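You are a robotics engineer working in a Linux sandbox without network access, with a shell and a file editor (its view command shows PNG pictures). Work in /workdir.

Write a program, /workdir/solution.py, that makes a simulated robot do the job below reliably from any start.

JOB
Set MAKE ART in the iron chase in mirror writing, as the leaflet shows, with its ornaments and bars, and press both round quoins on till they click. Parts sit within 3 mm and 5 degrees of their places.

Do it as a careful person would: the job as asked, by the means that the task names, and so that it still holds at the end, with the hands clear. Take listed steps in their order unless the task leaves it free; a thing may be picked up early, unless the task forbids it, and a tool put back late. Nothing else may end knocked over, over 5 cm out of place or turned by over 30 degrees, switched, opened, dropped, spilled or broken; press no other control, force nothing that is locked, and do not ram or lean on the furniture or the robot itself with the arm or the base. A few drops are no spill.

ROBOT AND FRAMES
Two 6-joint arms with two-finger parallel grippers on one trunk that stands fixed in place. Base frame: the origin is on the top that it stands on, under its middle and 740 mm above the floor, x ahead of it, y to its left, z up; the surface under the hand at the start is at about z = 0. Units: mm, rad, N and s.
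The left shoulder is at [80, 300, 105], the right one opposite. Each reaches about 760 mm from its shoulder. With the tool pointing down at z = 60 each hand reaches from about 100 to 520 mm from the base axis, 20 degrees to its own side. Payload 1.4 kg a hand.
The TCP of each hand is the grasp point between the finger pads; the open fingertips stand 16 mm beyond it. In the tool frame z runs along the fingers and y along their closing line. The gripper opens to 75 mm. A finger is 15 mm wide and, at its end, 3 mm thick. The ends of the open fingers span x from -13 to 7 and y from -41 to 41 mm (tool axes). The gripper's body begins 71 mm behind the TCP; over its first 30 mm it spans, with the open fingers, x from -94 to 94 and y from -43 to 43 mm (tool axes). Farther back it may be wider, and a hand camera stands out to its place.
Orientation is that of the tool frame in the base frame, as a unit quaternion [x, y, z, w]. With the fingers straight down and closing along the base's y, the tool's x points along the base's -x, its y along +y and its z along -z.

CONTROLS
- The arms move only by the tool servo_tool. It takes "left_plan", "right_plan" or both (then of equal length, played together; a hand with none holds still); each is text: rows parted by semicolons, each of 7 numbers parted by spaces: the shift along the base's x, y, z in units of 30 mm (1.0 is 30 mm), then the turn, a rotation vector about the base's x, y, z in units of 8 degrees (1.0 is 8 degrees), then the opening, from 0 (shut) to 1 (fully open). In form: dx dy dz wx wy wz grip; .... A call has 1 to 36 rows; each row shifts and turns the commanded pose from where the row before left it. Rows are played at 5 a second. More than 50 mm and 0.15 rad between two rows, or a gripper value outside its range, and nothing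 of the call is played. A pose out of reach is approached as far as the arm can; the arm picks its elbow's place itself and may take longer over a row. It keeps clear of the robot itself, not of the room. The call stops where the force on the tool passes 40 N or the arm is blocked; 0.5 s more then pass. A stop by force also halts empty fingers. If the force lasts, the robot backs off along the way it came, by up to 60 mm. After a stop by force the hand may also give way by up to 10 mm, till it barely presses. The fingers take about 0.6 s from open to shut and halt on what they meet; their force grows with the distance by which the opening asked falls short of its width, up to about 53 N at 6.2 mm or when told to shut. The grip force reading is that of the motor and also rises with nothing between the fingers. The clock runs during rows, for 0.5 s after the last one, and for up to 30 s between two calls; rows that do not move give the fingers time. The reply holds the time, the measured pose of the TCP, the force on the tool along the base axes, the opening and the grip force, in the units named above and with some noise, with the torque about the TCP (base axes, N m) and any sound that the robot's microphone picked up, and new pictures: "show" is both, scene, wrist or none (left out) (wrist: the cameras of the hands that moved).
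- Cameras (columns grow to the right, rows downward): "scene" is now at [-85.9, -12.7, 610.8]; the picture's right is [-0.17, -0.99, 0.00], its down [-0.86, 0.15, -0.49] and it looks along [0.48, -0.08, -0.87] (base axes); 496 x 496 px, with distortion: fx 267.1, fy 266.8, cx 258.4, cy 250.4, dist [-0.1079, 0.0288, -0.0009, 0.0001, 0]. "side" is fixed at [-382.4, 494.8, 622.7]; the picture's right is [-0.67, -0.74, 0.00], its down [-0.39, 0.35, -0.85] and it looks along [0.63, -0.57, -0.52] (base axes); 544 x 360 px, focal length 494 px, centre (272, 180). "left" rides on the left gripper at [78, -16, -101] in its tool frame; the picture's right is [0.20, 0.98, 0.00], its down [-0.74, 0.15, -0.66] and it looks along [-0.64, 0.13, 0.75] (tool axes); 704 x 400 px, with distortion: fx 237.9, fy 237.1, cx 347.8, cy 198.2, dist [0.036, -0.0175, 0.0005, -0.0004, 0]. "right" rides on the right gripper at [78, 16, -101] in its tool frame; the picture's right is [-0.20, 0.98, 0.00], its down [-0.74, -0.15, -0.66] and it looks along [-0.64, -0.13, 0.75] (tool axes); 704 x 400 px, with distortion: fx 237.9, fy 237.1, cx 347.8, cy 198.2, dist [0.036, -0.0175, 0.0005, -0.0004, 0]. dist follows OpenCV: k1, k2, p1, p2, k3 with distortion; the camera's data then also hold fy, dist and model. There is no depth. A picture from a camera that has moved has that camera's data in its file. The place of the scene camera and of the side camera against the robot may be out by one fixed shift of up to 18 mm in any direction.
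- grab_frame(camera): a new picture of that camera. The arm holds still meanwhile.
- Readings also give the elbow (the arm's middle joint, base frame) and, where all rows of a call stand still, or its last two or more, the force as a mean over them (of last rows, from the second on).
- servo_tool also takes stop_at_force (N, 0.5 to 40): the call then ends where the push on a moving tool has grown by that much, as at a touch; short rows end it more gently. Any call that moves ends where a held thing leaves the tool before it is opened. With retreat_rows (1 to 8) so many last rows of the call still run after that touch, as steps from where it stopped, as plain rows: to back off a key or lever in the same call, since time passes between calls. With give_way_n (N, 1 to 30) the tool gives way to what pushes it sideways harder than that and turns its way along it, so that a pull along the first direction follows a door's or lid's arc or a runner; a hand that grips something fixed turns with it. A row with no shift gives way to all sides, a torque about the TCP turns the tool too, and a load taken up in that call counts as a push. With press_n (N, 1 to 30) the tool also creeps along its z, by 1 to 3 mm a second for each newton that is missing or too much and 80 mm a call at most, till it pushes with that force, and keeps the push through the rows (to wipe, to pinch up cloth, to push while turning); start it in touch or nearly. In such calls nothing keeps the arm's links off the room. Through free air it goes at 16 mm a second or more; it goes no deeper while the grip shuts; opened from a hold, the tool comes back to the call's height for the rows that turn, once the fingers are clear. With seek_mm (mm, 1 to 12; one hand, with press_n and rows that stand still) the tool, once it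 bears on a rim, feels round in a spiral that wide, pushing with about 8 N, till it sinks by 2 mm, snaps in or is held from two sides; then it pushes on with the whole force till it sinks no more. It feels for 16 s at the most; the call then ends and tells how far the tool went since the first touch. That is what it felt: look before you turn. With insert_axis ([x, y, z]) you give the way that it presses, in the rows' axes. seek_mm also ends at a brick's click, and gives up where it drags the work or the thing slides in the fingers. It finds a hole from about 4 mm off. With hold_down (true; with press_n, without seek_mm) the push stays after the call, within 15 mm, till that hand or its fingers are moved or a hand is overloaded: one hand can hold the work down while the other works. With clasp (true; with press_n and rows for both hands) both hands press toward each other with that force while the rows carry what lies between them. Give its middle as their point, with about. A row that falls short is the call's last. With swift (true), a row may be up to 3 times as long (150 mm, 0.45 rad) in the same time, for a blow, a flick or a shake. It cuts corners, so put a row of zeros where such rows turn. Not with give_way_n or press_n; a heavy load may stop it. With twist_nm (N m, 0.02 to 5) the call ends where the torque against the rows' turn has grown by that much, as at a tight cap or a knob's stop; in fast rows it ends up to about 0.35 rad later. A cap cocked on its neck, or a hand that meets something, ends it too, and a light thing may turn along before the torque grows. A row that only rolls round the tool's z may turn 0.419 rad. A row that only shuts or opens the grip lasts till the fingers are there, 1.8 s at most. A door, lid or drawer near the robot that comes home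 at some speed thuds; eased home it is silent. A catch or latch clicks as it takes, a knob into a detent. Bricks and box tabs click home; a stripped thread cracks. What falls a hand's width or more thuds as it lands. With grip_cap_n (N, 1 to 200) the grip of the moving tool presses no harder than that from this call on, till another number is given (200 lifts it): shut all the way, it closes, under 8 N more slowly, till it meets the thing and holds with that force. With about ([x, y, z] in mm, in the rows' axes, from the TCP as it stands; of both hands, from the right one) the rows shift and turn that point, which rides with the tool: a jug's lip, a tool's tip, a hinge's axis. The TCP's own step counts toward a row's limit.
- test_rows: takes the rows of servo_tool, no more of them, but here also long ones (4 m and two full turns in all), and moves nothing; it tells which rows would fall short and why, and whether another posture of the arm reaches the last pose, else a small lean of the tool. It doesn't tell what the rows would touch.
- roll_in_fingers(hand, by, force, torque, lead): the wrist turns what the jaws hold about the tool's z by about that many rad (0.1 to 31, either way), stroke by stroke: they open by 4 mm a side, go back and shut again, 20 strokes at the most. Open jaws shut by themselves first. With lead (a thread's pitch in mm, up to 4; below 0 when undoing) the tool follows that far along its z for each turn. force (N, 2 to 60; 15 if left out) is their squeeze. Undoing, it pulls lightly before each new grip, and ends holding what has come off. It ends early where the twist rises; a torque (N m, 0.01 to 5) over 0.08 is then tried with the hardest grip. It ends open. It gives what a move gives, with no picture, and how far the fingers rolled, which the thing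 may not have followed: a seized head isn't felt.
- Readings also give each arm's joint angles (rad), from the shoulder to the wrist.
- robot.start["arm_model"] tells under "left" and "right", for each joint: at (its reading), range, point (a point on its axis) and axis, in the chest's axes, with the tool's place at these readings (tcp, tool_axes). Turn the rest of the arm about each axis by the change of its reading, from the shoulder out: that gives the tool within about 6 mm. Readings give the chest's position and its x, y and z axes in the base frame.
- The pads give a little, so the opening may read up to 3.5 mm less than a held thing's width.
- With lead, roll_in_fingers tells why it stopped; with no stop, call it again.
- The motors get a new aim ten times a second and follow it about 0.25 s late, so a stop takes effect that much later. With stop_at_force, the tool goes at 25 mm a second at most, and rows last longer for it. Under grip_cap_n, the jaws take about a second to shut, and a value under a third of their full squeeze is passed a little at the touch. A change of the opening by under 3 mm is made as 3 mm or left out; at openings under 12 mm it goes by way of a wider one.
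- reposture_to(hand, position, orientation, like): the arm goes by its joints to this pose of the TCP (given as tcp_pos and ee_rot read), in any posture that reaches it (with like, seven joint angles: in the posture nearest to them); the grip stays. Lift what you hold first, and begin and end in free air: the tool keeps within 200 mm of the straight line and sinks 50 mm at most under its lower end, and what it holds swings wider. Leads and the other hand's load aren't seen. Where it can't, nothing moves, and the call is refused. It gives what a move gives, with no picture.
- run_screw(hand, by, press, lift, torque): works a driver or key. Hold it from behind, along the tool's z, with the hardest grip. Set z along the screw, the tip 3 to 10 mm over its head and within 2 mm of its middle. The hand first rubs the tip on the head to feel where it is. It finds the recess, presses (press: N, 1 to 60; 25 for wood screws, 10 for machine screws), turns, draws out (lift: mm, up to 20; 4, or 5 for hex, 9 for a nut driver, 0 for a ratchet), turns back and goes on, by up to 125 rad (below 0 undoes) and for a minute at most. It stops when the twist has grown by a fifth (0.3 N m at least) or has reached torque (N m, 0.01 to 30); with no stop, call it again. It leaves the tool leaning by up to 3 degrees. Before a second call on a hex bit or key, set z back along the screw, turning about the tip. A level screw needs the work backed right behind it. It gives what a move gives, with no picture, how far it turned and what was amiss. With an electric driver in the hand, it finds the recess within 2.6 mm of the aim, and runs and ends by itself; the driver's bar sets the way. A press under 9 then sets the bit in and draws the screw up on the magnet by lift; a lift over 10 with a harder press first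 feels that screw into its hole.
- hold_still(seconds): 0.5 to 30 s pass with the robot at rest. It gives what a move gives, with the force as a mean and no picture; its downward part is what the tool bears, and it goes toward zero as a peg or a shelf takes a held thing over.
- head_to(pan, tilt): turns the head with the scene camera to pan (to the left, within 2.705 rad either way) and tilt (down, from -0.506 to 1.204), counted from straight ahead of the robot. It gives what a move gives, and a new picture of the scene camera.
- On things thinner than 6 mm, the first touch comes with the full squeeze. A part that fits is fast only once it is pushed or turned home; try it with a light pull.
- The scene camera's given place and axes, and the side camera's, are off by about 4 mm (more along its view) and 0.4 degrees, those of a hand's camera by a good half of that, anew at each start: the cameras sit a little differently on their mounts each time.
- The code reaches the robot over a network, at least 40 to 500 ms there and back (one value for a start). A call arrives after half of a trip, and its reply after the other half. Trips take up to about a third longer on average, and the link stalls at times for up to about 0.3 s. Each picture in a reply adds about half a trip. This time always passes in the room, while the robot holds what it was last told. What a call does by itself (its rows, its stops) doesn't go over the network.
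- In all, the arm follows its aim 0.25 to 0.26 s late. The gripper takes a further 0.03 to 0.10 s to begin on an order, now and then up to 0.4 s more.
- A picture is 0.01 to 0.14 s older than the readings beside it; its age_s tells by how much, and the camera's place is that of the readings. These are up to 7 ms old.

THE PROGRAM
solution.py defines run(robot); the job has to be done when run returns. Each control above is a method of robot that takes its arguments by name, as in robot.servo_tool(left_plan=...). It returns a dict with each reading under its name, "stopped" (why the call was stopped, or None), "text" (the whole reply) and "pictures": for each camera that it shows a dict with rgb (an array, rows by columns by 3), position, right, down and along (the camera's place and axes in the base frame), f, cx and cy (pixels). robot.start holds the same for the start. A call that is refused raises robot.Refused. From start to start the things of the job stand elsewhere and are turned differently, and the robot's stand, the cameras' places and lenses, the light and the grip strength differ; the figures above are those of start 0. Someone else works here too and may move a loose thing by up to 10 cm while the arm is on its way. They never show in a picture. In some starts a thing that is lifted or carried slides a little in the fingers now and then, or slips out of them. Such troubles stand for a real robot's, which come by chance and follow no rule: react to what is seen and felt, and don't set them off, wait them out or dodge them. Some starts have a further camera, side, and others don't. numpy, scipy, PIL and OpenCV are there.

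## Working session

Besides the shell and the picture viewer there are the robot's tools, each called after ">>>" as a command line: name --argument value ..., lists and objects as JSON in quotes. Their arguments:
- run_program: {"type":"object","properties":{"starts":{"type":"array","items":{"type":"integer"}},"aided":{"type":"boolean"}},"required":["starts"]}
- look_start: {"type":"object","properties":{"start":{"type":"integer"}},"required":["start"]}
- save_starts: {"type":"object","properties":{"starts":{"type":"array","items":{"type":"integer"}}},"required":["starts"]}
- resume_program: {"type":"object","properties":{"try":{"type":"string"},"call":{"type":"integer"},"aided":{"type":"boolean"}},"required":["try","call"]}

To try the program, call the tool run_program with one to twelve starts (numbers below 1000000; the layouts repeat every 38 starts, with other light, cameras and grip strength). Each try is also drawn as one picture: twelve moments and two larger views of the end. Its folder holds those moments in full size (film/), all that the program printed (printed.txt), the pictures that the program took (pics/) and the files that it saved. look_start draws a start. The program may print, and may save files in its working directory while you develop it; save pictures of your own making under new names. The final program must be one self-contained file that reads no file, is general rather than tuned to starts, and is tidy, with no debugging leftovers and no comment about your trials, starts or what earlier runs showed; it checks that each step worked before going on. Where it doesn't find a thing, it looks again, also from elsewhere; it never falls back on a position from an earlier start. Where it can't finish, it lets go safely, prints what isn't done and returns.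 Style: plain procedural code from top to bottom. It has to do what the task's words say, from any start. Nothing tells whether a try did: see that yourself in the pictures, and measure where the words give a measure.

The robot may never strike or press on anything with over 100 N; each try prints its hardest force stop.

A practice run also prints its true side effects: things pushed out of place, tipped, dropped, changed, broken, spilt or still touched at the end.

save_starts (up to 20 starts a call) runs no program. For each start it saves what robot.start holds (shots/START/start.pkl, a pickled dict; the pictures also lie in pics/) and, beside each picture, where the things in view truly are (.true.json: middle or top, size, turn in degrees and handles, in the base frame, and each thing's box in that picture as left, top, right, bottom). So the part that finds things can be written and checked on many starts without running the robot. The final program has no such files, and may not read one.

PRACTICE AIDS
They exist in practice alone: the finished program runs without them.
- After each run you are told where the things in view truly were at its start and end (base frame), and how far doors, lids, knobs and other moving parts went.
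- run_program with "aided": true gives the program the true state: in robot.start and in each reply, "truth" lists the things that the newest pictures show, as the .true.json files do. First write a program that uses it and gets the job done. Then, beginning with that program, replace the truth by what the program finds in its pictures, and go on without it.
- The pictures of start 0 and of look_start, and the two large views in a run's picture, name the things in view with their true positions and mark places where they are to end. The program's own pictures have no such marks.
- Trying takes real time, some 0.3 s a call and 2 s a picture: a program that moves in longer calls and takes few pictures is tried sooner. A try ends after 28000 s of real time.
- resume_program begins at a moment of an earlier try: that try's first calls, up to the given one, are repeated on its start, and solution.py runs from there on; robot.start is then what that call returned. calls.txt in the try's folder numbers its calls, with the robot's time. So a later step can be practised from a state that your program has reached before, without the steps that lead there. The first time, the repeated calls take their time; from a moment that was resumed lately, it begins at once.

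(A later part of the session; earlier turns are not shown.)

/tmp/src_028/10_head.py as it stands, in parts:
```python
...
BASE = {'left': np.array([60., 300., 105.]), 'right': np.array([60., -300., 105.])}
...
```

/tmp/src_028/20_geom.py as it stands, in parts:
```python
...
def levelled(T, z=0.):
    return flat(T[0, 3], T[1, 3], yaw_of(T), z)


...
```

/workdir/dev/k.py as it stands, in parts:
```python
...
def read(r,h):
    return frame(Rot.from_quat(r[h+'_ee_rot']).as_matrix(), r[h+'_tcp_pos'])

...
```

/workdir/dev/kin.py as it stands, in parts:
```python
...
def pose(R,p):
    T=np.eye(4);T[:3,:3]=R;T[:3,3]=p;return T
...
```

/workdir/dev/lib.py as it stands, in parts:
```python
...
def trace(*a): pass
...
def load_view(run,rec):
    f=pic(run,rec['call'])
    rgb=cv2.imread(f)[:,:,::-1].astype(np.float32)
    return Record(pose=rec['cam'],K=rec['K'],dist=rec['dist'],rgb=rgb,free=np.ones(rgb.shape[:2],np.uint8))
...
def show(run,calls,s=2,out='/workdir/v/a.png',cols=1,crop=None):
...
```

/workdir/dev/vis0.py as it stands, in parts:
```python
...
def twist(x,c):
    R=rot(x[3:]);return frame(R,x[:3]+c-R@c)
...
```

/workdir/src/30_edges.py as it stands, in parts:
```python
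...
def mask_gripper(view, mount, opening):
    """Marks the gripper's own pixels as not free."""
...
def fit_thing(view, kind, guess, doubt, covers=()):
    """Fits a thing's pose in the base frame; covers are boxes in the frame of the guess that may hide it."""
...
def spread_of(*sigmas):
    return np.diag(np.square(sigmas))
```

```bash
cd /workdir && cat dev/hooks.py dev/main.py dev/lib.py dev/sum.py dev/r.py dev/ed.py build.sh t.sh; ls dev runs
```

```text
import pickle, time
np.set_printoptions(suppress=True, linewidth=220, precision=2)
DEV = Record(truths=[], data=[], log=open('trace.txt', 'w'), calls=0, pics=0, views=[], last=None, truth=None, t0=time.time(), t=0)
def say(*a):
    print('[%d %.0fs]' % (DEV.calls, DEV.t), *[round(x, 2) if isinstance(x, float) else x for x in a], file=DEV.log); DEV.log.flush()
class Spy:
    def __init__(self, robot): self.r = robot; self.start = robot.start; self.Refused = robot.Refused
    def __getattr__(self, name):
        def call(**k):
            reply = getattr(self.r, name)(**k); DEV.calls += 1; DEV.t = reply.get('t', DEV.t); DEV.last = reply
            DEV.pics += len(reply.get('pictures') or {})
            if reply.get('truth'): DEV.truth = reply['truth']; DEV.truths.append((DEV.calls, DEV.pics, reply['truth']))
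            extra = [l for l in reply['text'].split('\n') if not l.startswith(('t:', 'taken', 'stops so far', 'left_', 'right_', 'chest', 'head pan', 'left joints allow', 'right joints allow'))]
            if extra: say('TEXT', name, extra)
            return reply
        return call
def trace(what, job, *a):
    if what == 'send':
        arm, r = a; h = arm.hand
        DEV.data.append((h, arm.q, arm.aim, r.get(h + '_mean force'), r[h + '_wrist_force'], r[h + '_ft_torque'], DEV.calls))
        say('  send', h, tool_pose(job, arm)[:3, 3], 'lag', (1e3 * (arm.aim - arm.q)).round(0), 'F', r.get(h + '_mean force'), 'open', r[h + '_opening'], r[h + '_grip_force'])
    elif what == 'settle': say(' settle', *a[1:])
    elif what == 'travel': say(' travel', a[0].hand, a[1], a[2], len(a[3]))
    elif what == 'look':
        a[1].call = DEV.pics; say(' look #%d' % DEV.pics, a[0].hand if a[0] else 'scene')
    elif what == 'fit':
        view, kind, fit, doubt = a
        say(' fit', kind, 'share', fit.share, fit.count, 'd', fit.twist * [1, 1, 1, 1e3, 1e3, 1e3], 'sd', np.sqrt(np.diag(fit.doubt)) * [1, 1, 1, 1e3, 1e3, 1e3], 'at', fit.pose[:3, 3], np.degrees(yaw_of(fit.pose)))
        DEV.views.append(dict(call=view.call, kind=kind, K=view.K, dist=view.dist, cam=view.pose, pose=fit.pose, share=fit.share, hand=view.arm.hand if view.arm else 'scene'))
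    elif what == 'state':
        pickle.dump({k: v for k, v in vars(job).items() if k != 'robot'}, open('state_%04d.pkl' % DEV.calls, 'wb')); say('STATE', *a)
        pickle.dump(DEV.truths, open('truths.pkl', 'wb'))
        pickle.dump(DEV.views, open('views.pkl', 'wb')); open('npics.txt', 'w').write(str(DEV.pics)); pickle.dump(DEV.data, open('data.pkl', 'wb'))
    elif what == 'end':
        if DEV.truth: judge(job)
        open('npics.txt', 'w').write(str(DEV.pics)); pickle.dump(DEV.truths, open('truths.pkl', 'wb'))
    else: say(*a)
def judge(job):
    T = job.robot.head_to(pan=0., tilt=1.1)['truth']
    C = next((true_pose(t) for t in T if t['name'] == 'iron chase'), None)
    if C is None: return say('JUDGE no chase')
    C = flat(*C[:2, 3], yaw_of(C) + np.pi * (abs(wrap(yaw_of(C) - yaw_of(job.chase))) > 1.5))
    worst, out = 0, []
    for k, place in enumerate(PLACES):
        c = [(np.linalg.norm((inv(C) @ true_pose(t))[:2, 3] - place[1:3]), i) for i, t in enumerate(T) if NAMES.get(t['name']) == place[0]]
        if not c: out.append(place[0] + ' unseen'); continue
        d, i = min(c); t = T[i]; P = inv(C) @ true_pose(t)
        yaw = 0 if place[0] == 'quoin' else np.degrees(wrap(yaw_of(P) - place[3], np.pi if place[0] in HALF_TURN_ALIKE else 2 * np.pi))
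        worst = max(worst, d)
        if d > 2.3 or abs(yaw) > 3 or t['tilt'] or t['foot_top_z'][0] != 5: out.append('%s %s yaw %.0f tilt %s z %s' % (place[0], P[:2, 3] - place[1:3], yaw, t['tilt'], t['foot_top_z']))
    say('JUDGE worst', worst, out)
NAMES = {'letter %s block' % k.lower(): k for k in 'MAKERT'}
NAMES.update({'diamond ornament block': 'diamond', 'tree ornament block': 'tree', 'long spacing bar': 'long bar', 'side bar': 'side bar', 'round quoin': 'quoin'})
def true_pose(t): return flat(t['centre'][0], t['centre'][1], np.radians(t['yaw']))
def load_job(robot, path, more=0):
    job = new_job(robot); vars(job).update(pickle.load(open(path, 'rb'))); DEV.calls = int(path[-8:-4]) + more
    return job
RESUME = None
def resumed(job):
    return load_job(job.robot, RESUME) if RESUME else job
import pickle,time,glob,sys,json,os
exec(''.join(open(f).read() for f in sorted(glob.glob('/workdir/src/*.py'))))
np.set_printoptions(suppress=True,linewidth=220,precision=2)
def trace(*a): pass
def pic(run,k): return sorted([f for f in glob.glob(f'/workdir/runs/{run}/pics/*.png') if not os.path.basename(f).startswith('000_')],key=lambda f:int(os.path.basename(f).split('_')[0]))[k-1-int(open(f'/workdir/runs/{run}/npics.txt').read())]
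def load_view(run,rec):
    f=pic(run,rec['call'])
    rgb=cv2.imread(f)[:,:,::-1].astype(np.float32)
    return Record(pose=rec['cam'],K=rec['K'],dist=rec['dist'],rgb=rgb,free=np.ones(rgb.shape[:2],np.uint8))
def draw(view,items,s=2):
    im=cv2.resize(view.rgb[:,:,::-1].astype(np.uint8),None,fx=s,fy=s,interpolation=cv2.INTER_CUBIC)
    for kind,pose in items:
        T=inv(view.pose)@pose;E=edges_of(kind,inv(T)[:3,3])
        for p in pixels(view,apply(T,E[:,:3])): cv2.circle(im,tuple(np.rint((p+.5)*s-.5).astype(int).tolist()),1,(0,255,0),-1)
    return im
def show(run,calls,s=2,out='/workdir/v/a.png',cols=1,crop=None):
    V=pickle.load(open(f'/workdir/runs/{run}/views.pkl','rb'));ims=[]
    for c in calls:
        R=[r for r in V if r['call']==c]
        if R: im=draw(load_view(run,R[-1]),[(r['kind'],r['pose']) for r in R],s)
        else: im=cv2.resize(cv2.imread(pic(run,c)),None,fx=s,fy=s,interpolation=cv2.INTER_CUBIC)
        if crop: im=im[int(crop[1]*s):int(crop[3]*s),int(crop[0]*s):int(crop[2]*s)]
        ims.append(cv2.putText(np.ascontiguousarray(im),str(c),(5,22),0,.7,(0,0,255),2))
    H=max(i.shape[0] for i in ims);W=max(i.shape[1] for i in ims)
    ims=[cv2.copyMakeBorder(i,0,H-i.shape[0],0,W-i.shape[1],0) for i in ims]
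    while len(ims)%cols: ims.append(ims[0]*0)
    cv2.imwrite(out,np.vstack([np.hstack(ims[i:i+cols]) for i in range(0,len(ims),cols)]))
import re,glob,sys,collections
for d in sorted(glob.glob(f'/workdir/runs/{sys.argv[1]}_*'),key=lambda d:int(d.split('start')[1])):
    try: t=open(d+'/trace.txt').read()
    except OSError: print(d.split('_')[-1],open(d+'/printed.txt').read()[-300:]);continue
    last=re.findall(r'^\[(\d+) (\d+)s\]',t,re.M)[-1]
    sb=collections.Counter(re.findall(r'SETBACK (.*)',t))
    pecks=[s.count('] peck') for s in t.split('PLAN quoin')[1:]]
    j=re.findall(r'JUDGE (.*)',t)
    print(d.split('_')[-1],last,'picks',t.count('PLAN'),'pecks',pecks,'barred',t.count('BARRED'),'cannot',t.count('CANNOT'),'blocked',t.count('BLOCKED'),'uns',t.count('UNSETTLED'),'stops',len(re.findall('stopped in|out of reach',t)),'thud',t.count('thud'),dict(sb),j[0][:200] if j else '')
RESUME = '/workdir/runs/018_start29/state_0574.pkl'
def sub(path, old, new, count=1):
    s=open(path).read(); assert old in s, (path, old); open(path,'w').write(s.replace(old,new,count))
def between(path, a, b, new):
    s=open(path).read(); i=s.index(a); j=s.index(b,i) if b else len(s); open(path,'w').write(s[:i]+new+s[j:])
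#!/bin/bash
# usage: build.sh dev/main.py  (dev build)  |  build.sh final
cd /workdir
if [ "$1" = final ]; then cat src/*.py | grep -v '#D$' > solution.py; else cat src/*.py dev/hooks.py "$@" > solution.py; fi
python3 -m py_compile solution.py
#!/bin/bash
# short trace of the newest (or given) run
d=${1:-$(ls -d /workdir/runs/* | tail -1)}; [ -d "$d" ] || d=/workdir/runs/$1
grep -v '  send\|fit \|look #\|travel\| settle' $d/trace.txt | cut -c1-${2:-170}
dev:
a1.py
a10.py
a11.py
a12.py
a2.py
a3.py
a4.py
a5.py
a6.py
a7.py
a8.py
a9.py
b1.py
b2.py
b3.py
b4.py
b5.py
b6.py
b7.py
bias.py
bias2.py
c1.py
c2.py
c3.py
c4.py
c5.py
c6.py
c7.py
c8.py
c9.py
d31.py
e1.py
e2.py
e3.py
ed.py
ex.py
f1.py
f2.py
f3.py
fake.py
g1.py
g2.py
g3.py
g4.py
g5.py
g6.py
g7.py
g8.py
gq.py
h1.py
h2.py
h3.py
hooks.py
k.py
kin.py
l1.py
lib.py
main.py
p1.py
p2.py
p3.py
q1.py
r.py
sl.py
sum.py
vis0.py
z1.py

runs:
003_start18
004_start2
005_start18
005_start2
005_start9
006_start18
007_start2
007_start26
007_start29
008_start29
009_start29
010_start29
011_start29
012_start29
013_start29
014_start29
015_start29
016_start26
016_start29
017_start29
018_start29
019_start29
020_start29
021_start29
022_start29
023_start29
024_start29
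025_start29
026_start0
026_start1
026_start4
027_start11
027_start12
027_start14
027_start3
027_start4
027_start5
028_start15
028_start17
028_start19
028_start2
028_start20
028_start21
028_start22
028_start25
028_start28
028_start32
028_start36
028_start9
029_start2
029_start9
030_start10
030_start13
030_start15
030_start19
030_start20
030_start24
030_start25
030_start31
030_start34
030_start37
030_start6
030_start7
```

```bash
cd /workdir && grep -n 'tree' runs/030_start10/trace.txt | cut -c1-60,150-260 | head -60; ./t.sh 030_start13 200 | grep -B6 -A3 SETBACK | head -120
```

```text
144:[70 113s]  fit tree share 0.79 111 d [ 0.57 -1.08 -0.62 .84
593:[287 460s]  fit tree share 0.89 126 d [ 0.34  0.2   0.11
888:[420 690s]  fit tree share 0.96 134 d [ 1.27  1.16 -1.88
935:[444 733s]  fit tree share 0.89 118 d [ -0.     1.19  -02.76
1203:[573 962s]  fit tree share 0.82 101 d [ -0.44  -5.6   -37.09
1277:[606 1017s] STATE 9 tree
1287:[612 1027s] PLAN tree left 0.22 20 40 3.81 [340.  20.]
1295:[617 1034s]  fit tree share 0.65 91 d [-1.96  4.   -0.4
1308:[623 1044s]  fit tree share 0.45 37 d [-0.17  0.55 -1.037.73
1309:[623 1044s]  fit tree share 0.58 49 d [ 0.03 -0.27 -2.937.6
1315:[626 1054s]  fit tree share 0.53 45 d [-0.01 -0.62 -0.429.86
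1316:[626 1054s]  fit tree share 0.61 54 d [  0.11  -1.49  -.42] -29.96
1323:[630 1062s] STATE 9 tree
1332:[635 1071s] PLAN tree right 0.0 42 62 0.31 None
1340:[640 1081s]  fit tree share 0.82 106 d [-3.42  1.97 -0.-29.04
1353:[646 1091s]  fit tree share 0.65 62 d [-0.6  -0.    0.029.29
1360:[649 1096s]  fit tree share 0.74 70 d [  0.13  -0.08  -.06] -81.03
1367:[651 1099s]  fit tree share 0.68 64 d [-0.1  -0.07 -0.381.25
1380:[657 1109s] STATE 9 tree
1385:[659 1111s]  fit tree share 0.82 84 d [ 1.71  1.87 -0.081.31
1386:[659 1111s] gaps tree [ 3.79 10.13] -0.4
1409:[671 1132s]  fit tree share 0.78 80 d [-0.42  0.44  0.081.08
1410:[671 1132s] gaps tree [ 4.21 -0.45] -0.14
1433:[683 1155s]  fit tree share 0.7 86 d [ 1.7  -0.52 -0.01
1434:[683 1155s] gaps tree [-1.69  0.08] 0.02
1836:[869 1478s]  fit tree share 0.69 49 d [0.7  0.3  0.01 0
1853:[871 1484s]  fit tree share 0.92 23 d [ 0.    0.53  0.080.84
1870:[873 1488s]  fit tree share 0.7 48 d [0.15 0.46 0.01 0.
1887:[875 1494s]  fit tree share 0.75 52 d [ 0.52 -0.01  0.0
1898:[875 1494s] check tree 4 [0.15 0.3  0.26]
1904:[879 1501s] JUDGE worst 1.01 ['tree [-0.09 -0.01] yaw -
[107 168s] TEXT test_rows ['every row is in reach']
[109 174s] TEXT test_rows ['every row is in reach']
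[110 174s] TEXT test_rows ['every row is in reach']
[110 174s] PLAN M left 0.87 40 60 1.17 None
[112 176s] TEXT test_rows ['every row is in reach']
[113 176s] TEXT test_rows ['every row is in reach']
[115 182s] SETBACK lost sight of the M
[118 188s] STATE 0 M
[119 188s] TEXT test_rows ['every row is in reach']
[120 188s] TEXT test_rows ['every row is in reach']
--
[186 278s] TEXT test_rows ['every row is in reach']
[186 278s] PLAN A left 0.87 34 54 0.87 None
[188 281s] TEXT test_rows ['every row is in reach']
[189 281s] TEXT test_rows ['every row is in reach']
[192 288s] TEXT test_rows ["left hand would fall short: row 4 (row 4: the arm would meet the robot's body; short by 5.0 mm and 0.017 rad; no clear posture reaches the last pose from here; it does with
[193 291s] BARRED 3
[193 291s] SETBACK the fingers met something beside the A
[194 291s] TEXT test_rows ["left hand would fall short: row 3, 4 (row 3: the arm would meet the robot's body; short by 4.0 mm and 0.017 rad; no clear posture reaches the last pose from here; it does w
[195 292s] BARRED 2
[196 292s] TEXT test_rows ['every row is in reach']
--
[291 410s] gaps A [ 0.4  -0.67] -0.25
[291 410s] STATE 2 K
[292 410s] TEXT test_rows ['every row is in reach']
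[294 414s] TEXT test_rows ['every row is in reach']
[294 414s] PLAN K left 0.87 33 53 0.87 None
[296 416s] TEXT test_rows ['every row is in reach']
[298 422s] SETBACK lost sight of the K
[301 428s] STATE 2 K
[302 428s] TEXT test_rows ['every row is in reach']
[303 428s] TEXT test_rows ['every row is in reach']
[308 438s] TEXT test_rows ['every row is in reach']
[309 438s] TEXT test_rows ['every row is in reach']
[312 443s] TEXT test_rows ['every row is in reach']
[312 443s] PLAN K left 1.95 33 53 2.91 None
[315 450s] SETBACK lost sight of the K
[319 458s] STATE 2 K
[320 458s] TEXT test_rows ['every row is in reach']
[321 458s] TEXT test_rows ['every row is in reach']
```

```bash
cd /workdir && awk -F'[][ ]' '$2>=110 && $2<=126' runs/030_start13/trace.txt | grep -v 'send\|TEXT' | cut -c1-230; echo; awk -F'[][ ]' '$2>=294 && $2<=326' runs/030_start13/trace.txt | grep -v 'send\|TEXT' | cut -c1-230; cat runs/030_start13/printed.txt; ls runs/030_start13
```

```text
[110 174s]  travel left 2.44 [8, 8, 28, 28] 0
[110 174s] PLAN M left 0.87 40 60 1.17 None
[112 176s]  travel left 1.63 [8, 8, 28, 28] 0
[115 182s]  look #28 left
[115 182s]  fit M share 0.52 107 d [-2.59 -1.23 -1.47  1.22 -0.25 -4.92] sd [ 0.24  0.68  0.91  5.99  6.33 13.52] at [388.05 326.65  -2.07] -156.08
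[115 182s] SETBACK lost sight of the M
[116 184s]  travel left 3.51 [8, 8, 28, 28] 0
[118 188s]  look #29 left
[118 188s]  fit K share 0.47 94 d [-1.5   0.87  0.16 -0.57 -0.4  59.31] sd [ 0.6   1.46  1.15  6.23  6.15 16.7 ] at [515.58 291.23   0.16] -116.6
[118 188s]  fit M share 0.51 112 d [-1.76  0.6  -0.29  0.68 -0.43 31.53] sd [ 0.68  0.24  1.16  6.16  6.   10.53] at [385.43 324.99  -0.29] -155.69
[118 188s]  fit R share 0.6 103 d [  1.08  -0.43   0.08  -1.32  -0.24 -36.92] sd [ 1.54  0.75  1.17  6.02  6.16 12.55] at [452.    93.17   0.08] -17.12
[118 188s]  fit tree share 0.67 44 d [ -1.44   0.1   -0.05  -0.24   0.4  134.02] sd [ 0.47  0.36  1.31  6.32  6.36 11.38] at [304.16 309.59  -0.05] 22.68
[118 188s] STATE 0 M
[119 188s]  travel left 6.68 [8, 8, 28, 28] 0
[122 194s]  look #30 scene
[123 197s]  look #31 scene
[124 198s]  look #32 scene
[125 198s]  travel left 7.49 [8, 8, 28, 28] 0

[294 414s]  travel left 1.31 [8, 8, 28, 28] 0
[294 414s] PLAN K left 0.87 33 53 0.87 None
[295 416s]  travel left 0.85 [8, 8, 28, 28] 0
[298 422s]  look #52 left
[298 422s]  fit K share 0.44 87 d [-3.46  1.72 -0.44 -0.1   0.91  1.21] sd [ 0.16  0.89  1.01  6.    5.51 10.61] at [526.94 289.91  -0.66] -116.45
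[298 422s] SETBACK lost sight of the K
[299 424s]  travel left 2.74 [8, 8, 28, 28] 0
[301 428s]  look #53 left
[301 428s]  fit K share 0.46 91 d [-1.    1.49 -0.23 -0.3   0.05 63.02] sd [ 0.36  0.69  1.13  6.06  5.71 10.5 ] at [526.23 290.47  -0.23] -116.39
[301 428s] STATE 2 K
[302 428s]  travel left 4.65 [8, 8, 28, 28] 0
[305 434s]  look #54 scene
[306 436s]  look #55 scene
[307 438s]  look #56 scene
[308 438s]  travel left 5.25 [8, 8, 28, 28] 0
[311 443s]  look #57 left
[311 443s]  fit K share 0.55 109 d [-0.7   1.4  -0.26  0.16 -0.49 51.66] sd [ 0.49  0.89  1.1   6.07  5.87 13.18] at [525.54 289.99  -0.26] -117.04
[311 443s]  fit long bar share 0.46 57 d [-7.67 -1.59 -1.16  0.19  1.96 36.57] sd [1.91 1.01 1.11 6.13 6.1  6.76] at [462.19   5.61  -1.16] -27.04
[311 443s]  fit R share 0.6 103 d [  0.2   -1.9    0.02  -1.34  -0.85 -38.88] sd [ 0.98  0.75  1.1   5.85  5.89 10.53] at [457.67  91.7    0.02] -17.23
[311 443s]  travel left 2.5 [8, 8, 28, 28] 0
[312 443s]  travel left 1.31 [8, 8, 28, 28] 0
[312 443s] PLAN K left 1.95 33 53 2.91 None
[313 447s]  travel left 1.63 [8, 8, 28, 28] 0
[315 450s]  look #58 left
[315 450s]  fit K share 0.31 54 d [-0.51 -0.84 -0.5  -0.46 -0.09  0.83] sd [ 0.23  1.18  1.03  5.95  6.15 12.57] at [525.01 290.82  -0.75] -116.99
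[315 450s] SETBACK lost sight of the K
[317 454s]  travel left 3.16 [8, 8, 28, 28] 0
[319 458s]  look #59 left
[319 458s]  fit K share 0.5 99 d [-0.84 -0.22 -0.31 -0.61 -0.54 52.71] sd [ 0.37  0.69  1.11  6.06  5.71 10.15] at [527.81 290.7   -0.31] -116.98
[319 458s] STATE 2 K
[320 458s]  travel left 4.66 [8, 8, 28, 28] 0
[323 465s]  look #60 scene
[324 467s]  look #61 scene
[325 468s]  look #62 scene
[326 468s]  travel left 5.25 [8, 8, 28, 28] 0
Trying again: lost sight of the M
Trying again: the fingers met something beside the A
Trying again: lost sight of the K
Trying again: lost sight of the K
The form is set and both quoins have clicked.
calls.txt
data.pkl
film
film.png
npics.txt
pics
printed.txt
solution.py
state_0073.pkl
state_0118.pkl
state_0158.pkl
state_0182.pkl
state_0204.pkl
state_0243.pkl
state_0291.pkl
state_0301.pkl
state_0319.pkl
state_0361.pkl
state_0363.pkl
state_0400.pkl
state_0426.pkl
state_0462.pkl
state_0522.pkl
state_0557.pkl
state_0603.pkl
state_0638.pkl
state_0662.pkl
state_0701.pkl
state_0723.pkl
state_0764.pkl
state_0786.pkl
state_0815.pkl
state_0852.pkl
state_0887.pkl
state_0931.pkl
state_0963.pkl
state_1001.pkl
state_1033.pkl
state_1098.pkl
trace.txt
truths.pkl
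views.pkl
```

```bash
cd /workdir && python3 -c "
exec(open('dev/lib.py').read())
show('030_start13',[28,52,58,59],2,cols=2,crop=(170,60,540,340))
"
```

```text
(no output)
```

View /workdir/v/a.png

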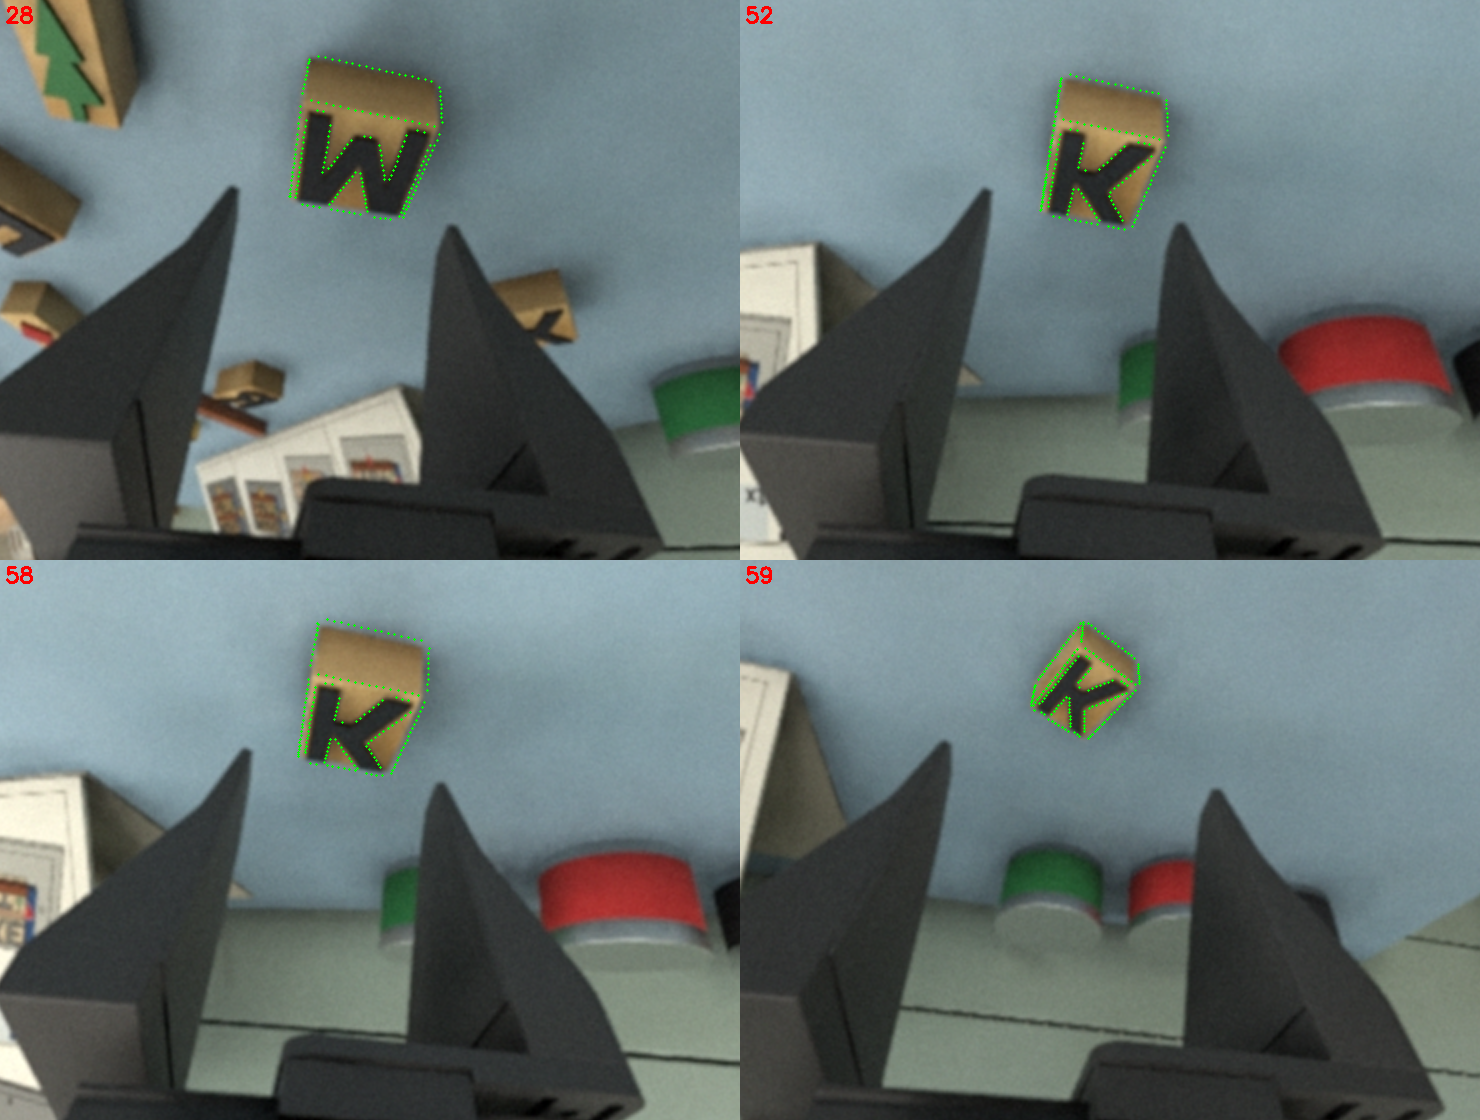

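```bash
cd /workdir && awk -F'[][ ]' '$2<=110' runs/030_start13/trace.txt | grep -v 'send\|TEXT\|travel' | cut -c1-230; grep 'fit' runs/030_start13/trace.txt | grep -v chase | awk '{print $4,$6}' | awk '{s[$1]=s[$1]" "$2} END{for(k in s) print k,s[k]}' | cut -c1-250
```

```text
[0 0s]  look #0 scene
[0 0s] leaflet found [549.36 -46.62  -1.57] 1.254365
[11 14s]  look #3 scene
[11 14s] chase found [189.17 -72.66   0.29] 1.991695
[11 14s]  fit chase share 0.96 463 d [-5.96  5.46  4.86  0.83 -1.05 -5.45] sd [0.52 0.39 1.21 5.74 5.01 3.05] at [181.9  -69.13   4.86] 16.3
[11 14s] leaflet found [542.43 -46.99  -1.55] 1.1631451
[18 25s]  look #4 left
[18 25s]  fit chase share 0.93 369 d [ 24.67  25.98  -2.29  79.98  -3.91 -20.99] sd [0.13 0.18 0.28 2.61 4.08 2.01] at [199.63 -38.42  -2.29] 15.09
[22 30s]  look #5 left
[22 30s]  fit chase share 0.97 264 d [-3.24 -2.72 -0.5   2.52 -3.83 -3.07] sd [0.4  0.09 0.18 3.99 3.31 1.52] at [192.08 -76.94  -0.5 ] 15.98
[26 37s]  look #6 left
[26 37s]  fit chase share 0.96 305 d [ 0.66  1.43  1.64  1.27  1.79 -0.9 ] sd [0.14 0.09 0.2  3.86 2.89 1.56] at [202.83 -71.51   1.64] 16.0
[30 42s]  look #7 left
[30 42s]  fit chase share 0.99 371 d [-1.77  0.5   0.75 -2.95  2.88 -2.4 ] sd [0.09 0.06 0.16 2.03 2.35 0.94] at [203.52 -72.76   0.75] 15.73
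[34 47s]  look #8 left
[34 47s]  fit chase share 0.95 400 d [ 0.62 -0.42 -1.95  3.09  3.71  0.38] sd [0.08 0.19 0.25 2.17 2.31 1.39] at [207.9  -71.89  -1.95] 15.87
[41 59s]  look #9 right
[41 59s]  fit chase share 0.93 314 d [-21.39  18.94   3.81  17.98 -18.63 -27.04] sd [0.16 0.13 0.3  5.6  5.19 2.52] at [183.8  -60.27   3.81] 14.26
[45 64s]  look #10 right
[45 64s]  fit chase share 0.68 184 d [-0.92  0.69  0.14  4.27 -7.06 -3.83] sd [0.2  0.32 0.19 4.59 4.76 2.51] at [201.15 -74.67   0.14] 14.88
[49 73s]  look #11 scene
[49 73s] chase found [205.28 -77.84   0.29] 1.9755346
[49 73s]  fit chase share 0.97 470 d [ -2.31   3.71   0.13   0.83  -1.69 -15.56] sd [0.45 0.34 1.   5.27 4.57 3.02] at [202.02 -74.92   0.13] 15.49
[53 79s]  look #12 right
[53 79s]  fit chase share 0.97 294 d [ -2.9   -0.21  -1.06   4.01 -17.99 -15.2 ] sd [0.17 0.1  0.2  3.98 2.89 1.79] at [199.39 -75.91  -1.06] 14.62
[57 85s]  look #13 right
[57 85s]  fit chase share 0.5 170 d [ 0.37  2.87  0.62  3.08 -2.43  0.03] sd [0.11 0.27 0.3  4.68 3.32 2.09] at [197.98 -73.19   0.62] 14.9
[61 92s]  look #14 scene
[61 92s] chase found [200.29 -73.82   0.23] 1.9736842
[61 92s]  fit chase share 0.97 469 d [-1.85 -1.72  0.03  0.74 -1.17 36.63] sd [0.42 0.32 0.9  5.05 4.38 2.99] at [198.88 -75.92   0.03] 15.19
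[65 100s]  look #15 right
[65 100s]  fit chase share 1.0 246 d [ 2.98  3.5  -0.6   4.03 -4.46 -4.77] sd [0.23 0.16 0.28 4.62 4.53 2.36] at [200.85 -71.74  -0.6 ] 14.91
[69 105s]  look #16 right
[69 105s]  fit chase share 0.96 248 d [-3.67 -2.66  0.14  7.29  0.38 -1.35] sd [0.44 0.08 0.19 3.73 2.64 1.42] at [193.09 -77.91   0.14] 14.56
[73 109s]  look #17 right
[73 109s]  fit chase share 0.98 274 d [-0.35 -1.17 -0.41 -2.6   0.64 -0.87] sd [0.26 0.11 0.27 3.8  3.37 1.82] at [190.96 -76.92  -0.41] 14.06
[73 109s] pins [-0.12 -0.33 -0.09 -0.6  -0.12 -0.11 -0.46 -0.14  0.   -0.36 -0.31] belief [-41.32   8.46  -2.69 -86.29  -5.22  23.87 -54.74  23.68  -9.    28.69   1.34  54.71] [ 10.56   1.77  -5.72   0.    -0.    -0.03 190.34 -76.
[73 109s] leaflet found [551.47 -64.57  -1.59] 1.1877302
[73 109s] STATE 0 M
[77 117s]  look #18 scene
[78 119s]  look #19 scene
[79 121s]  look #20 scene
[83 127s]  look #21 left
[83 127s]  fit T share 0.93 162 d [ 0.67  0.23 -0.55 -0.93 -0.85 10.82] sd [0.36 0.21 0.93 6.12 5.9  9.57] at [192.21 120.07  -0.55] -14.38
[83 127s]  fit diamond share 0.8 109 d [-0.03  0.62 -0.53  0.08 -0.13 23.2 ] sd [ 0.69  0.96  1.21  6.23  6.25 18.98] at [321.61 118.99  -0.53] 38.83
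[83 127s]  fit E share 0.89 147 d [ 1.62 -0.55 -1.18 -0.71  0.86 61.89] sd [0.53 0.58 0.91 5.91 6.12 8.48] at [296.3  221.65  -1.18] 63.55
[83 127s]  fit tree share 0.82 94 d [-0.22  1.87 -0.56  0.06  0.65 27.54] sd [ 1.35  0.29  1.26  5.9   6.11 15.7 ] at [309.09 313.66  -0.56] 24.08
[87 133s]  look #22 left
[87 133s]  fit tree share 0.83 117 d [  0.03  -0.39  -0.25  -0.67  -0.07 -36.51] sd [ 0.94  0.25  1.3   6.23  6.24 16.09] at [300.99 309.82  -0.25] 20.41
[87 133s]  fit A share 0.94 184 d [ 0.18 -0.76 -0.48 -0.87  1.16 23.88] sd [0.18 0.35 1.02 5.86 5.99 7.72] at [235.49 288.04  -0.48] 106.37
[87 133s]  fit A share 0.9 175 d [ 0.14  0.13 -1.17  0.62  0.52 -6.41] sd [ 0.52  0.36  1.02  5.9   6.15 11.77] at [239.41 373.02  -1.17] -97.87
[87 133s]  fit diamond share 0.61 85 d [-0.45 -0.56 -0.11  0.03 -1.2  33.12] sd [ 0.22  1.39  1.32  6.34  6.11 10.36] at [314.29 120.45  -0.11] 39.4
[87 133s]  fit M share 0.52 114 d [-2.22 -0.13  0.1  -0.38 -0.95 20.74] sd [ 1.18  0.44  1.16  6.3   6.25 20.16] at [380.81 326.14   0.1 ] -156.31
[91 138s]  look #23 left
[91 138s]  fit tree share 0.68 79 d [ 0.96 -0.7  -0.68  0.18 -1.32 -2.72] sd [0.32 0.26 1.13 6.31 5.56 8.98] at [305.86 308.9   -0.68] 22.34
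[91 138s]  fit K share 0.51 101 d [-0.31  2.44  0.17  0.05 -0.68 53.12] sd [ 0.63  1.47  1.14  6.29  6.2  14.64] at [518.47 288.73   0.17] -116.96
[91 138s]  fit M share 0.55 122 d [-0.57 -0.08 -0.59  0.41 -0.84 29.66] sd [ 0.68  0.27  1.08  6.2   6.1  12.28] at [386.2  324.47  -0.59] -155.8
[91 138s]  fit R share 0.61 105 d [  0.85  -1.34  -0.22  -0.99   0.05 -33.75] sd [ 1.53  0.73  1.14  6.01  6.23 13.14] at [453.68  90.17  -0.22] -16.93
[93 142s]  look #24 left
[93 142s]  fit K share 0.56 111 d [-0.83  1.11 -0.21 -0.01 -0.32 60.71] sd [ 0.47  0.88  1.13  6.25  6.04 13.2 ] at [523.85 287.58  -0.21] -116.52
[93 142s]  fit R share 0.58 100 d [  1.43  -0.02  -0.35   0.    -1.   -10.38] sd [ 0.92  0.82  1.09  6.08  6.   10.6 ] at [457.86  89.03  -0.35] -15.59
[95 148s]  look #25 left
[95 148s]  fit R share 0.68 122 d [  0.55   0.27  -0.9   -0.03  -1.24 -16.51] sd [ 0.67  0.26  0.85  6.25  6.09 12.45] at [457.31  83.68  -0.9 ] -15.95
[95 148s]  fit long bar share 0.63 115 d [ 4.44 -0.29 -0.26  2.71 -0.6  19.47] sd [ 0.57  1.69  1.16  6.09  6.15 10.61] at [ 405.86 -185.61   -0.26] -10.91
[95 148s]  fit long bar share 0.93 170 d [ 2.56 -0.28 -0.12 -1.84  0.18 -3.72] sd [0.89 0.17 1.21 6.22 6.39 3.11] at [466.5   -5.32  -0.12] -27.45
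[95 148s]  fit quoin share 0.59 42 d [-0.39 -0.84 -0.18 -0.24  0.54 -0.12] sd [  1.5    0.34   1.16   6.4    6.25 133.4 ] at [461.4  -74.57  -0.18] -49.18
[98 159s]  look #26 left
[105 168s]  look #27 right
[105 168s]  fit side bar share 0.83 127 d [-0.08  0.3  -0.47 -1.34  0.18  3.91] sd [0.3  0.2  1.26 6.38 6.4  3.93] at [ 403.86 -364.49   -0.47] -15.06
[105 168s]  fit quoin share 0.63 39 d [-0.65 -1.09 -0.05 -0.42 -0.42  0.4 ] sd [  1.57   0.25   1.37   6.38   6.49 133.4 ] at [456.51 -96.08  -0.05] -120.25
[110 174s] PLAN M left 0.87 40 60 1.17 None
side  share share share share share share share share share share share share share share
A  0.94 0.9 0.88 0.74 0.95 0.9 0.9 0.95 0.88 0.86 0.86 0.78 0.93 0.83 0.95 0.82 0.82 0.95 0.99 0.96 0.96 0.91 0.89 0.97 0.89 1.0 0.9
quoin  0.59 0.63 0.74 0.62 0.48 0.58 0.9 0.87 1.0 0.92 0.98 0.9 0.85 0.92 0.92 0.69 0.95 0.95 0.97 0.97 0.82 0.79
R  0.61 0.58 0.68 0.6 0.58 0.6 0.59 0.58 0.68 0.86 0.96 0.92 0.92 0.93 1.0 0.97 0.87 0.96
E  0.89 0.53 0.85 0.76 0.93 0.93 0.92 0.92 0.75 0.85 1.0 0.97 0.97 0.98
diamond  0.8 0.61 0.55 0.68 0.62 0.73 0.78 0.93 0.92 0.96 1.0 1.0 0.94 0.92
T  0.93 0.95 0.86 0.81 0.93 0.87 1.0 1.0 0.88 0.92 0.92
long  share share share share share share share share share share share share share share share share share share share share share share share share share share share share share share share share
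tree  0.82 0.83 0.68 0.67 0.67 0.78 0.44 0.75 0.62 0.64 0.63 0.65 0.68 0.9 0.87 0.94 1.0 0.97 1.0 1.0
K  0.51 0.56 0.47 0.45 0.44 0.46 0.55 0.31 0.5 0.51 0.63 0.75 0.77 0.93 0.94 0.9 0.99 0.93 0.98 0.99
M  0.52 0.55 0.52 0.51 0.56 0.75 0.84 0.84 0.84 0.86 0.88 0.99 0.87 0.96 0.99
```

```bash
cd /workdir && cat > dev/w1.py <<'E'
exec(open('/workdir/dev/lib.py').read())
import re
for run in sys.argv[1:]:
    V=pickle.load(open(f'runs/{run}/views.pkl','rb'))
    st=pickle.load(open(sorted(glob.glob(f'runs/{run}/state_*.pkl'))[-1],'rb'))
    tr=open(f'runs/{run}/trace.txt').read().split('\n')
    # first look after each PLAN
    picks=[];want=None;opening=75
    for l in tr:
        if '] PLAN' in l: want=l.split('PLAN ')[1]
        m=re.search(r'open ([\d.]+)',l)
        if m: opening=float(m[1])
        m=re.search(r'look #(\d+)',l)
        if m and want: picks.append((int(m[1]),opening)); want=None
    out=[]
    for c,op in picks:
        R=[r for r in V if r['call']==c]
        if not R: continue
        r=R[0]; v=load_view(run,r); mask_gripper(v,st['arms'][r['hand']].mount,op)
        g=levelled(r['pose'])
        f=fit_thing(v,r['kind'],g,spread_of(4,4,6,.012,.012,.05))
        reach=np.linalg.norm(g[:2,3]-BASE[r['hand']][:2])
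        out.append('%s %s r%.0f %.2f>%.2f z%.1f>%.1f(%.1f) t%.0f,%.0f'%(r['kind'],r['hand'][0],reach,r['share'],f.share,r['pose'][2,3],f.pose[2,3],np.sqrt(f.doubt[2,2]),*(1e3*f.twist[3:5])))
    print(run,'chase',st['chase'][:2,3],(1e3*st['belief'][:12]).round()); print('   '+'\n   '.join(' | '.join(out[i:i+4]) for i in range(0,len(out),4)))
E
OMP_NUM_THREADS=1 python3 dev/w1.py 030_start13 030_start10 030_start15 030_start19 > /tmp/a.txt & OMP_NUM_THREADS=1 python3 dev/w1.py 030_start24 030_start34 030_start37 030_start6 > /tmp/b.txt; wait; cat /tmp/a.txt /tmp/b.txt
```

```text
030_start13 chase [187.55 -81.58] [-51.  13. -10. -88.  -6.  13. -64.   3.  15.  27.   3.  41.]
   M l r329 0.52>0.80 z-2.1>-6.8(0.5) t1,-4 | M l r330 0.75>0.88 z-3.0>-4.5(0.6) t-2,0 | A l r195 0.88>0.91 z-4.0>-5.1(0.6) t2,-2 | A l r178 0.90>0.89 z-4.9>-5.7(0.5) t3,-1
   K l r467 0.44>0.84 z-0.7>-7.2(0.6) t1,-2 | K l r465 0.31>0.86 z-0.8>-7.6(0.5) t-4,-2 | K l r473 0.75>0.98 z-1.9>-5.8(0.7) t0,0 | E l r249 0.76>0.86 z-2.0>-4.3(0.7) t3,4
   long bar r r358 0.55>0.79 z-0.3>-9.9(1.4) t1,1 | diamond l r321 0.55>0.92 z-0.4>-4.9(0.9) t0,-2 | A l r197 0.83>0.83 z-3.6>-5.4(0.6) t-2,-3 | R l r456 0.58>0.92 z-0.5>-5.2(0.6) t1,-2
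   T l r227 0.95>0.93 z-2.0>-2.9(0.6) t1,-5 | tree l r249 0.64>0.94 z-0.9>-4.5(0.8) t2,-3 | long bar l r513 0.60>0.98 z-0.0>-6.1(1.0) t9,-1 | side bar r r345 0.63>0.75 z-1.3>-8.0(1.7) t2,-2
   quoin r r220 0.90>0.95 z-0.9>-3.6(1.2) t-1,-2 | quoin r r459 0.92>0.93 z-1.3>-2.4(1.3) t-2,-1
030_start10 chase [ 398.19 -131.91] [ -2.  16.  -9.  27.  19.  24.   7.   4.  -4.  22. -13.  36.]
   M l r213 0.88>0.88 z-1.2>-1.3(0.5) t5,-0 | M r r386 0.96>0.96 z1.5>1.9(0.5) t-0,4 | A r r322 0.05>0.10 z-1.4>4.8(3.8) t-0,-0 | A r r308 0.88>0.87 z1.3>1.5(0.5) t2,-4
   K l r230 0.96>0.96 z0.7>0.2(0.6) t-0,-2 | K r r376 0.88>0.93 z1.4>1.9(0.6) t3,1 | E r r442 0.70>0.82 z0.8>3.6(0.7) t0,5 | long bar r r306 0.71>0.73 z-1.9>-2.9(1.4) t-2,-1
   diamond r r251 0.99>1.00 z-0.2>0.9(0.9) t-4,5 | A l r432 0.95>0.95 z-1.3>-2.6(0.5) t-0,-2 | A r r426 0.90>0.91 z0.5>0.6(0.6) t1,-1 | R r r171 0.97>0.97 z0.5>0.9(0.5) t-1,5
   T l r323 0.94>0.94 z-1.6>-2.1(0.7) t2,-1 | T r r427 0.83>0.79 z0.3>0.3(0.6) t-2,1 | tree l r437 0.65>0.84 z-0.6>-4.4(0.9) t1,-8 | tree r r427 0.82>0.84 z-0.6>-2.0(0.9) t-1,2
   long bar r r365 0.85>0.96 z-1.5>-5.4(1.5) t-9,1 | side bar l r470 0.71>0.81 z0.4>3.3(1.1) t-4,6 | quoin r r370 0.84>0.84 z-1.3>-3.1(1.1) t2,-0 | quoin r r242 0.94>0.94 z0.2>-1.5(1.3) t-1,0
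030_start15 chase [ 422.82 -300.04] [-26.  17. -23. -28.  57. -69. -12.   2.  -4.   5.  13. -30.]
   M r r212 0.93>0.93 z-0.8>-0.7(0.4) t-1,-2 | A r r353 0.90>0.94 z1.5>2.5(0.5) t1,4 | K r r195 0.97>0.98 z0.6>1.1(0.6) t-1,0 | E r r412 0.87>0.89 z0.7>1.4(0.6) t4,6
   long bar r r319 0.73>0.73 z-1.4>-4.2(1.5) t-0,0 | diamond r r147 0.98>0.98 z-0.5>-0.5(0.8) t1,-3 | A r r389 0.00>0.00 z0.9>-0.0(6.0) t0,0 | A r r316 0.99>0.99 z1.1>1.2(0.5) t-2,-2
   R r r236 0.97>0.95 z0.0>0.1(0.5) t-7,1 | T r r484 0.93>0.93 z0.3>2.2(0.7) t6,-3 | tree r r541 0.86>0.85 z1.1>1.5(0.5) t1,-1 | long bar r r469 0.72>0.72 z-1.3>-3.8(1.4) t-1,3
   side bar r r303 0.80>0.78 z-2.2>-4.2(1.3) t5,1 | quoin r r190 0.94>0.94 z-0.6>-0.6(1.2) t0,-0 | quoin r r403 0.92>0.92 z-0.7>-0.8(1.3) t1,-0
030_start19 chase [ 334.37 -191.64] [-30.   2.  14.  13.  17. -23. -41.  -2.  15.  70.  32.   3.]
   M r r303 0.97>0.97 z1.3>1.8(0.5) t5,2 | A r r198 0.90>0.90 z1.8>2.1(0.6) t-2,-3 | A r r198 0.89>0.91 z1.1>1.4(0.5) t-2,0 | K r r432 0.88>0.90 z2.0>2.3(0.6) t1,0
   E r r508 0.80>0.80 z1.7>2.0(0.4) t1,-1 | long bar r r401 0.79>0.79 z-0.8>-2.9(1.3) t-5,1 | diamond r r252 0.93>0.93 z-0.1>-0.1(0.8) t-4,-6 | A l r162 0.99>0.99 z-1.2>-1.8(0.6) t-1,0
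   A r r364 0.95>0.94 z1.5>2.1(0.5) t1,-1 | R r r381 0.95>0.96 z0.8>1.2(0.5) t3,2 | T r r464 0.94>0.95 z-0.4>0.1(0.5) t3,-2 | tree l r398 0.73>0.99 z-0.3>-5.4(0.9) t-1,-2
   tree r r405 1.00>1.00 z0.2>0.5(0.8) t1,-4 | long bar r r554 0.70>0.72 z-0.9>-1.1(1.0) t-2,-1 | side bar r r476 0.94>0.92 z-0.6>-2.5(1.0) t6,-1 | quoin r r487 0.94>0.97 z-0.7>-1.7(1.0) t-1,0
   quoin r r569 0.97>0.97 z0.0>0.2(0.7) t-3,-6
030_start24 chase [ 300.98 -107.71] [ 22.   8.   3.  12.   3.   3.   5.   6. -11. -22.   7.  -8.]
   M l r418 0.90>0.90 z-2.5>-2.6(0.4) t-2,-1 | M r r381 0.75>0.75 z2.1>3.1(0.5) t1,-4 | A r r470 0.86>0.86 z3.8>4.1(0.4) t-2,-2 | K r r442 0.00>0.00 z1.4>0.1(4.3) t-0,0
   K l r172 0.92>0.93 z2.7>2.7(0.3) t-1,-1 | E r r489 0.90>0.90 z1.5>1.7(0.7) t-1,-4 | long bar r r405 0.57>0.67 z-0.1>-6.6(1.8) t-6,-0 | diamond l r157 0.97>0.98 z0.1>-0.5(0.7) t3,-3
   diamond r r408 0.88>1.00 z0.3>2.2(0.9) t-3,2 | A r r470 0.87>0.88 z-1.7>-1.9(0.4) t-1,-2 | R l r440 0.92>0.93 z-1.2>-1.8(0.5) t1,-2 | R r r379 0.74>0.76 z1.4>3.2(0.7) t1,-1
   T l r446 0.96>0.97 z2.2>2.7(0.5) t5,1 | tree l r331 1.00>1.00 z-1.2>-2.0(0.7) t1,-4 | tree r r382 0.94>0.94 z0.6>1.4(0.9) t-0,-1 | long bar r r118 0.84>0.83 z-0.7>-0.6(1.7) t2,-1
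   side bar r r305 0.69>0.72 z-1.2>-1.9(1.3) t-2,-1 | quoin r r243 0.75>0.92 z-0.9>-4.1(1.2) t0,-1 | quoin r r434 0.77>0.94 z-0.6>-3.7(1.3) t-2,-0
030_start34 chase [351.17 155.38] [-13.   4.  -2.  23.  34. -25.   3.   6.  -3.  24.   0.  11.]
   M l r194 0.89>0.88 z-0.7>-0.6(0.5) t2,-1 | A l r494 0.88>0.87 z0.0>-0.2(0.5) t1,2 | A l r434 0.90>0.88 z0.1>0.1(0.5) t2,3 | K l r316 0.88>0.89 z0.6>0.8(0.5) t-1,-4
   E l r294 0.91>0.91 z-0.0>-0.1(0.6) t1,1 | long bar l r170 0.87>0.90 z0.4>0.7(0.8) t8,2 | diamond l r392 0.92>0.92 z-1.5>-3.0(0.9) t-0,-5 | A r r526 0.82>0.82 z2.0>2.2(0.3) t1,-0
   A l r163 0.90>0.90 z0.6>0.7(0.5) t1,2 | R l r480 0.83>0.83 z-0.1>0.4(0.5) t2,2 | R l r397 0.89>0.90 z-1.0>-1.7(0.6) t-2,2 | T l r497 0.89>0.85 z0.4>0.8(0.5) t-1,7
   tree l r342 0.94>0.95 z-2.1>-2.8(0.8) t1,1 | long bar r r431 0.78>0.79 z-0.6>-3.7(1.4) t-7,-4 | side bar r r378 0.82>0.80 z-1.5>-2.0(1.0) t6,1 | side bar l r420 0.81>0.79 z-0.3>-1.3(1.6) t5,-0
   quoin l r287 0.94>0.94 z-0.4>-0.6(1.2) t0,-1 | quoin l r390 0.95>0.95 z-0.4>-0.5(1.1) t-1,0
030_start37 chase [359.    49.84] [-36.   4. -17. -59.  19. -22. -31.  10.  -8.  10. -13.  19.]
   M l r153 0.81>0.81 z-0.2>-0.1(0.4) t-5,0 | A l r414 0.95>0.92 z-1.4>-1.6(0.5) t-4,1 | K l r287 0.90>0.88 z-1.0>-1.2(0.5) t1,2 | E l r224 0.79>0.79 z0.5>0.8(0.5) t1,-1
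   long bar l r463 0.85>0.86 z-0.8>1.2(1.0) t6,-4 | diamond l r212 0.95>0.95 z-0.7>-0.3(0.7) t-0,-1 | A l r351 0.92>0.93 z-1.6>-1.5(0.5) t-1,-7 | R l r367 0.87>0.87 z-0.4>-0.5(0.5) t1,-3
   T l r286 0.91>0.91 z-0.9>-0.8(0.6) t1,-1 | T l r281 0.95>0.94 z-0.4>-0.5(0.5) t-1,-9 | tree l r283 0.98>0.99 z-1.0>-1.7(0.8) t2,-2 | long bar r r484 0.98>1.00 z-1.7>-3.3(1.0) t10,5
   side bar r r271 0.81>0.90 z-1.8>-2.4(1.0) t-5,4 | quoin l r541 0.88>0.90 z0.1>-0.9(0.8) t-2,5 | quoin r r314 0.88>0.91 z-0.9>-2.6(1.1) t1,-1
030_start6 chase [ 368.34 -167.97] [ 17.   9.  -1. -18.   0. -39.  -1.   7. -12. -45.  42.  39.]
   M r r440 0.92>0.93 z2.5>2.7(0.4) t1,-6 | A r r456 0.95>1.00 z5.8>7.4(0.5) t-1,-1 | K r r439 0.88>0.89 z4.7>5.8(0.4) t-2,7 | E l r409 0.95>0.96 z-2.1>-2.5(0.6) t0,-1
   E r r406 0.93>0.93 z2.8>4.0(0.6) t4,3 | long bar r r359 0.64>0.79 z-0.5>-4.2(0.9) t9,3 | diamond l r320 0.88>0.94 z-2.3>-4.3(0.9) t1,-7 | diamond r r386 0.85>0.84 z0.2>3.9(0.7) t1,1
   A l r319 0.96>0.97 z-0.5>-1.7(0.6) t2,-3 | A r r389 0.92>0.96 z1.4>2.6(0.5) t2,6 | R l r524 0.96>0.97 z-2.8>-3.6(0.4) t3,3 | R r r407 0.87>0.88 z0.9>2.3(0.6) t-3,1
   T l r147 0.98>0.98 z0.7>0.7(0.6) t2,-1 | T r r396 0.88>0.91 z1.7>3.8(0.6) t2,4 | tree l r497 0.91>0.99 z-2.0>-4.3(0.6) t-1,1 | tree r r407 0.87>0.86 z-0.0>-0.3(0.9) t1,1
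   long bar r r477 0.81>0.81 z-1.3>-1.9(0.8) t2,3 | side bar l r511 0.92>0.92 z-0.2>-0.4(1.1) t7,3 | quoin r r213 0.91>0.90 z-1.2>-2.0(1.0) t-3,1 | quoin r r275 0.86>0.88 z-1.3>-3.1(1.3) t-3,0
```

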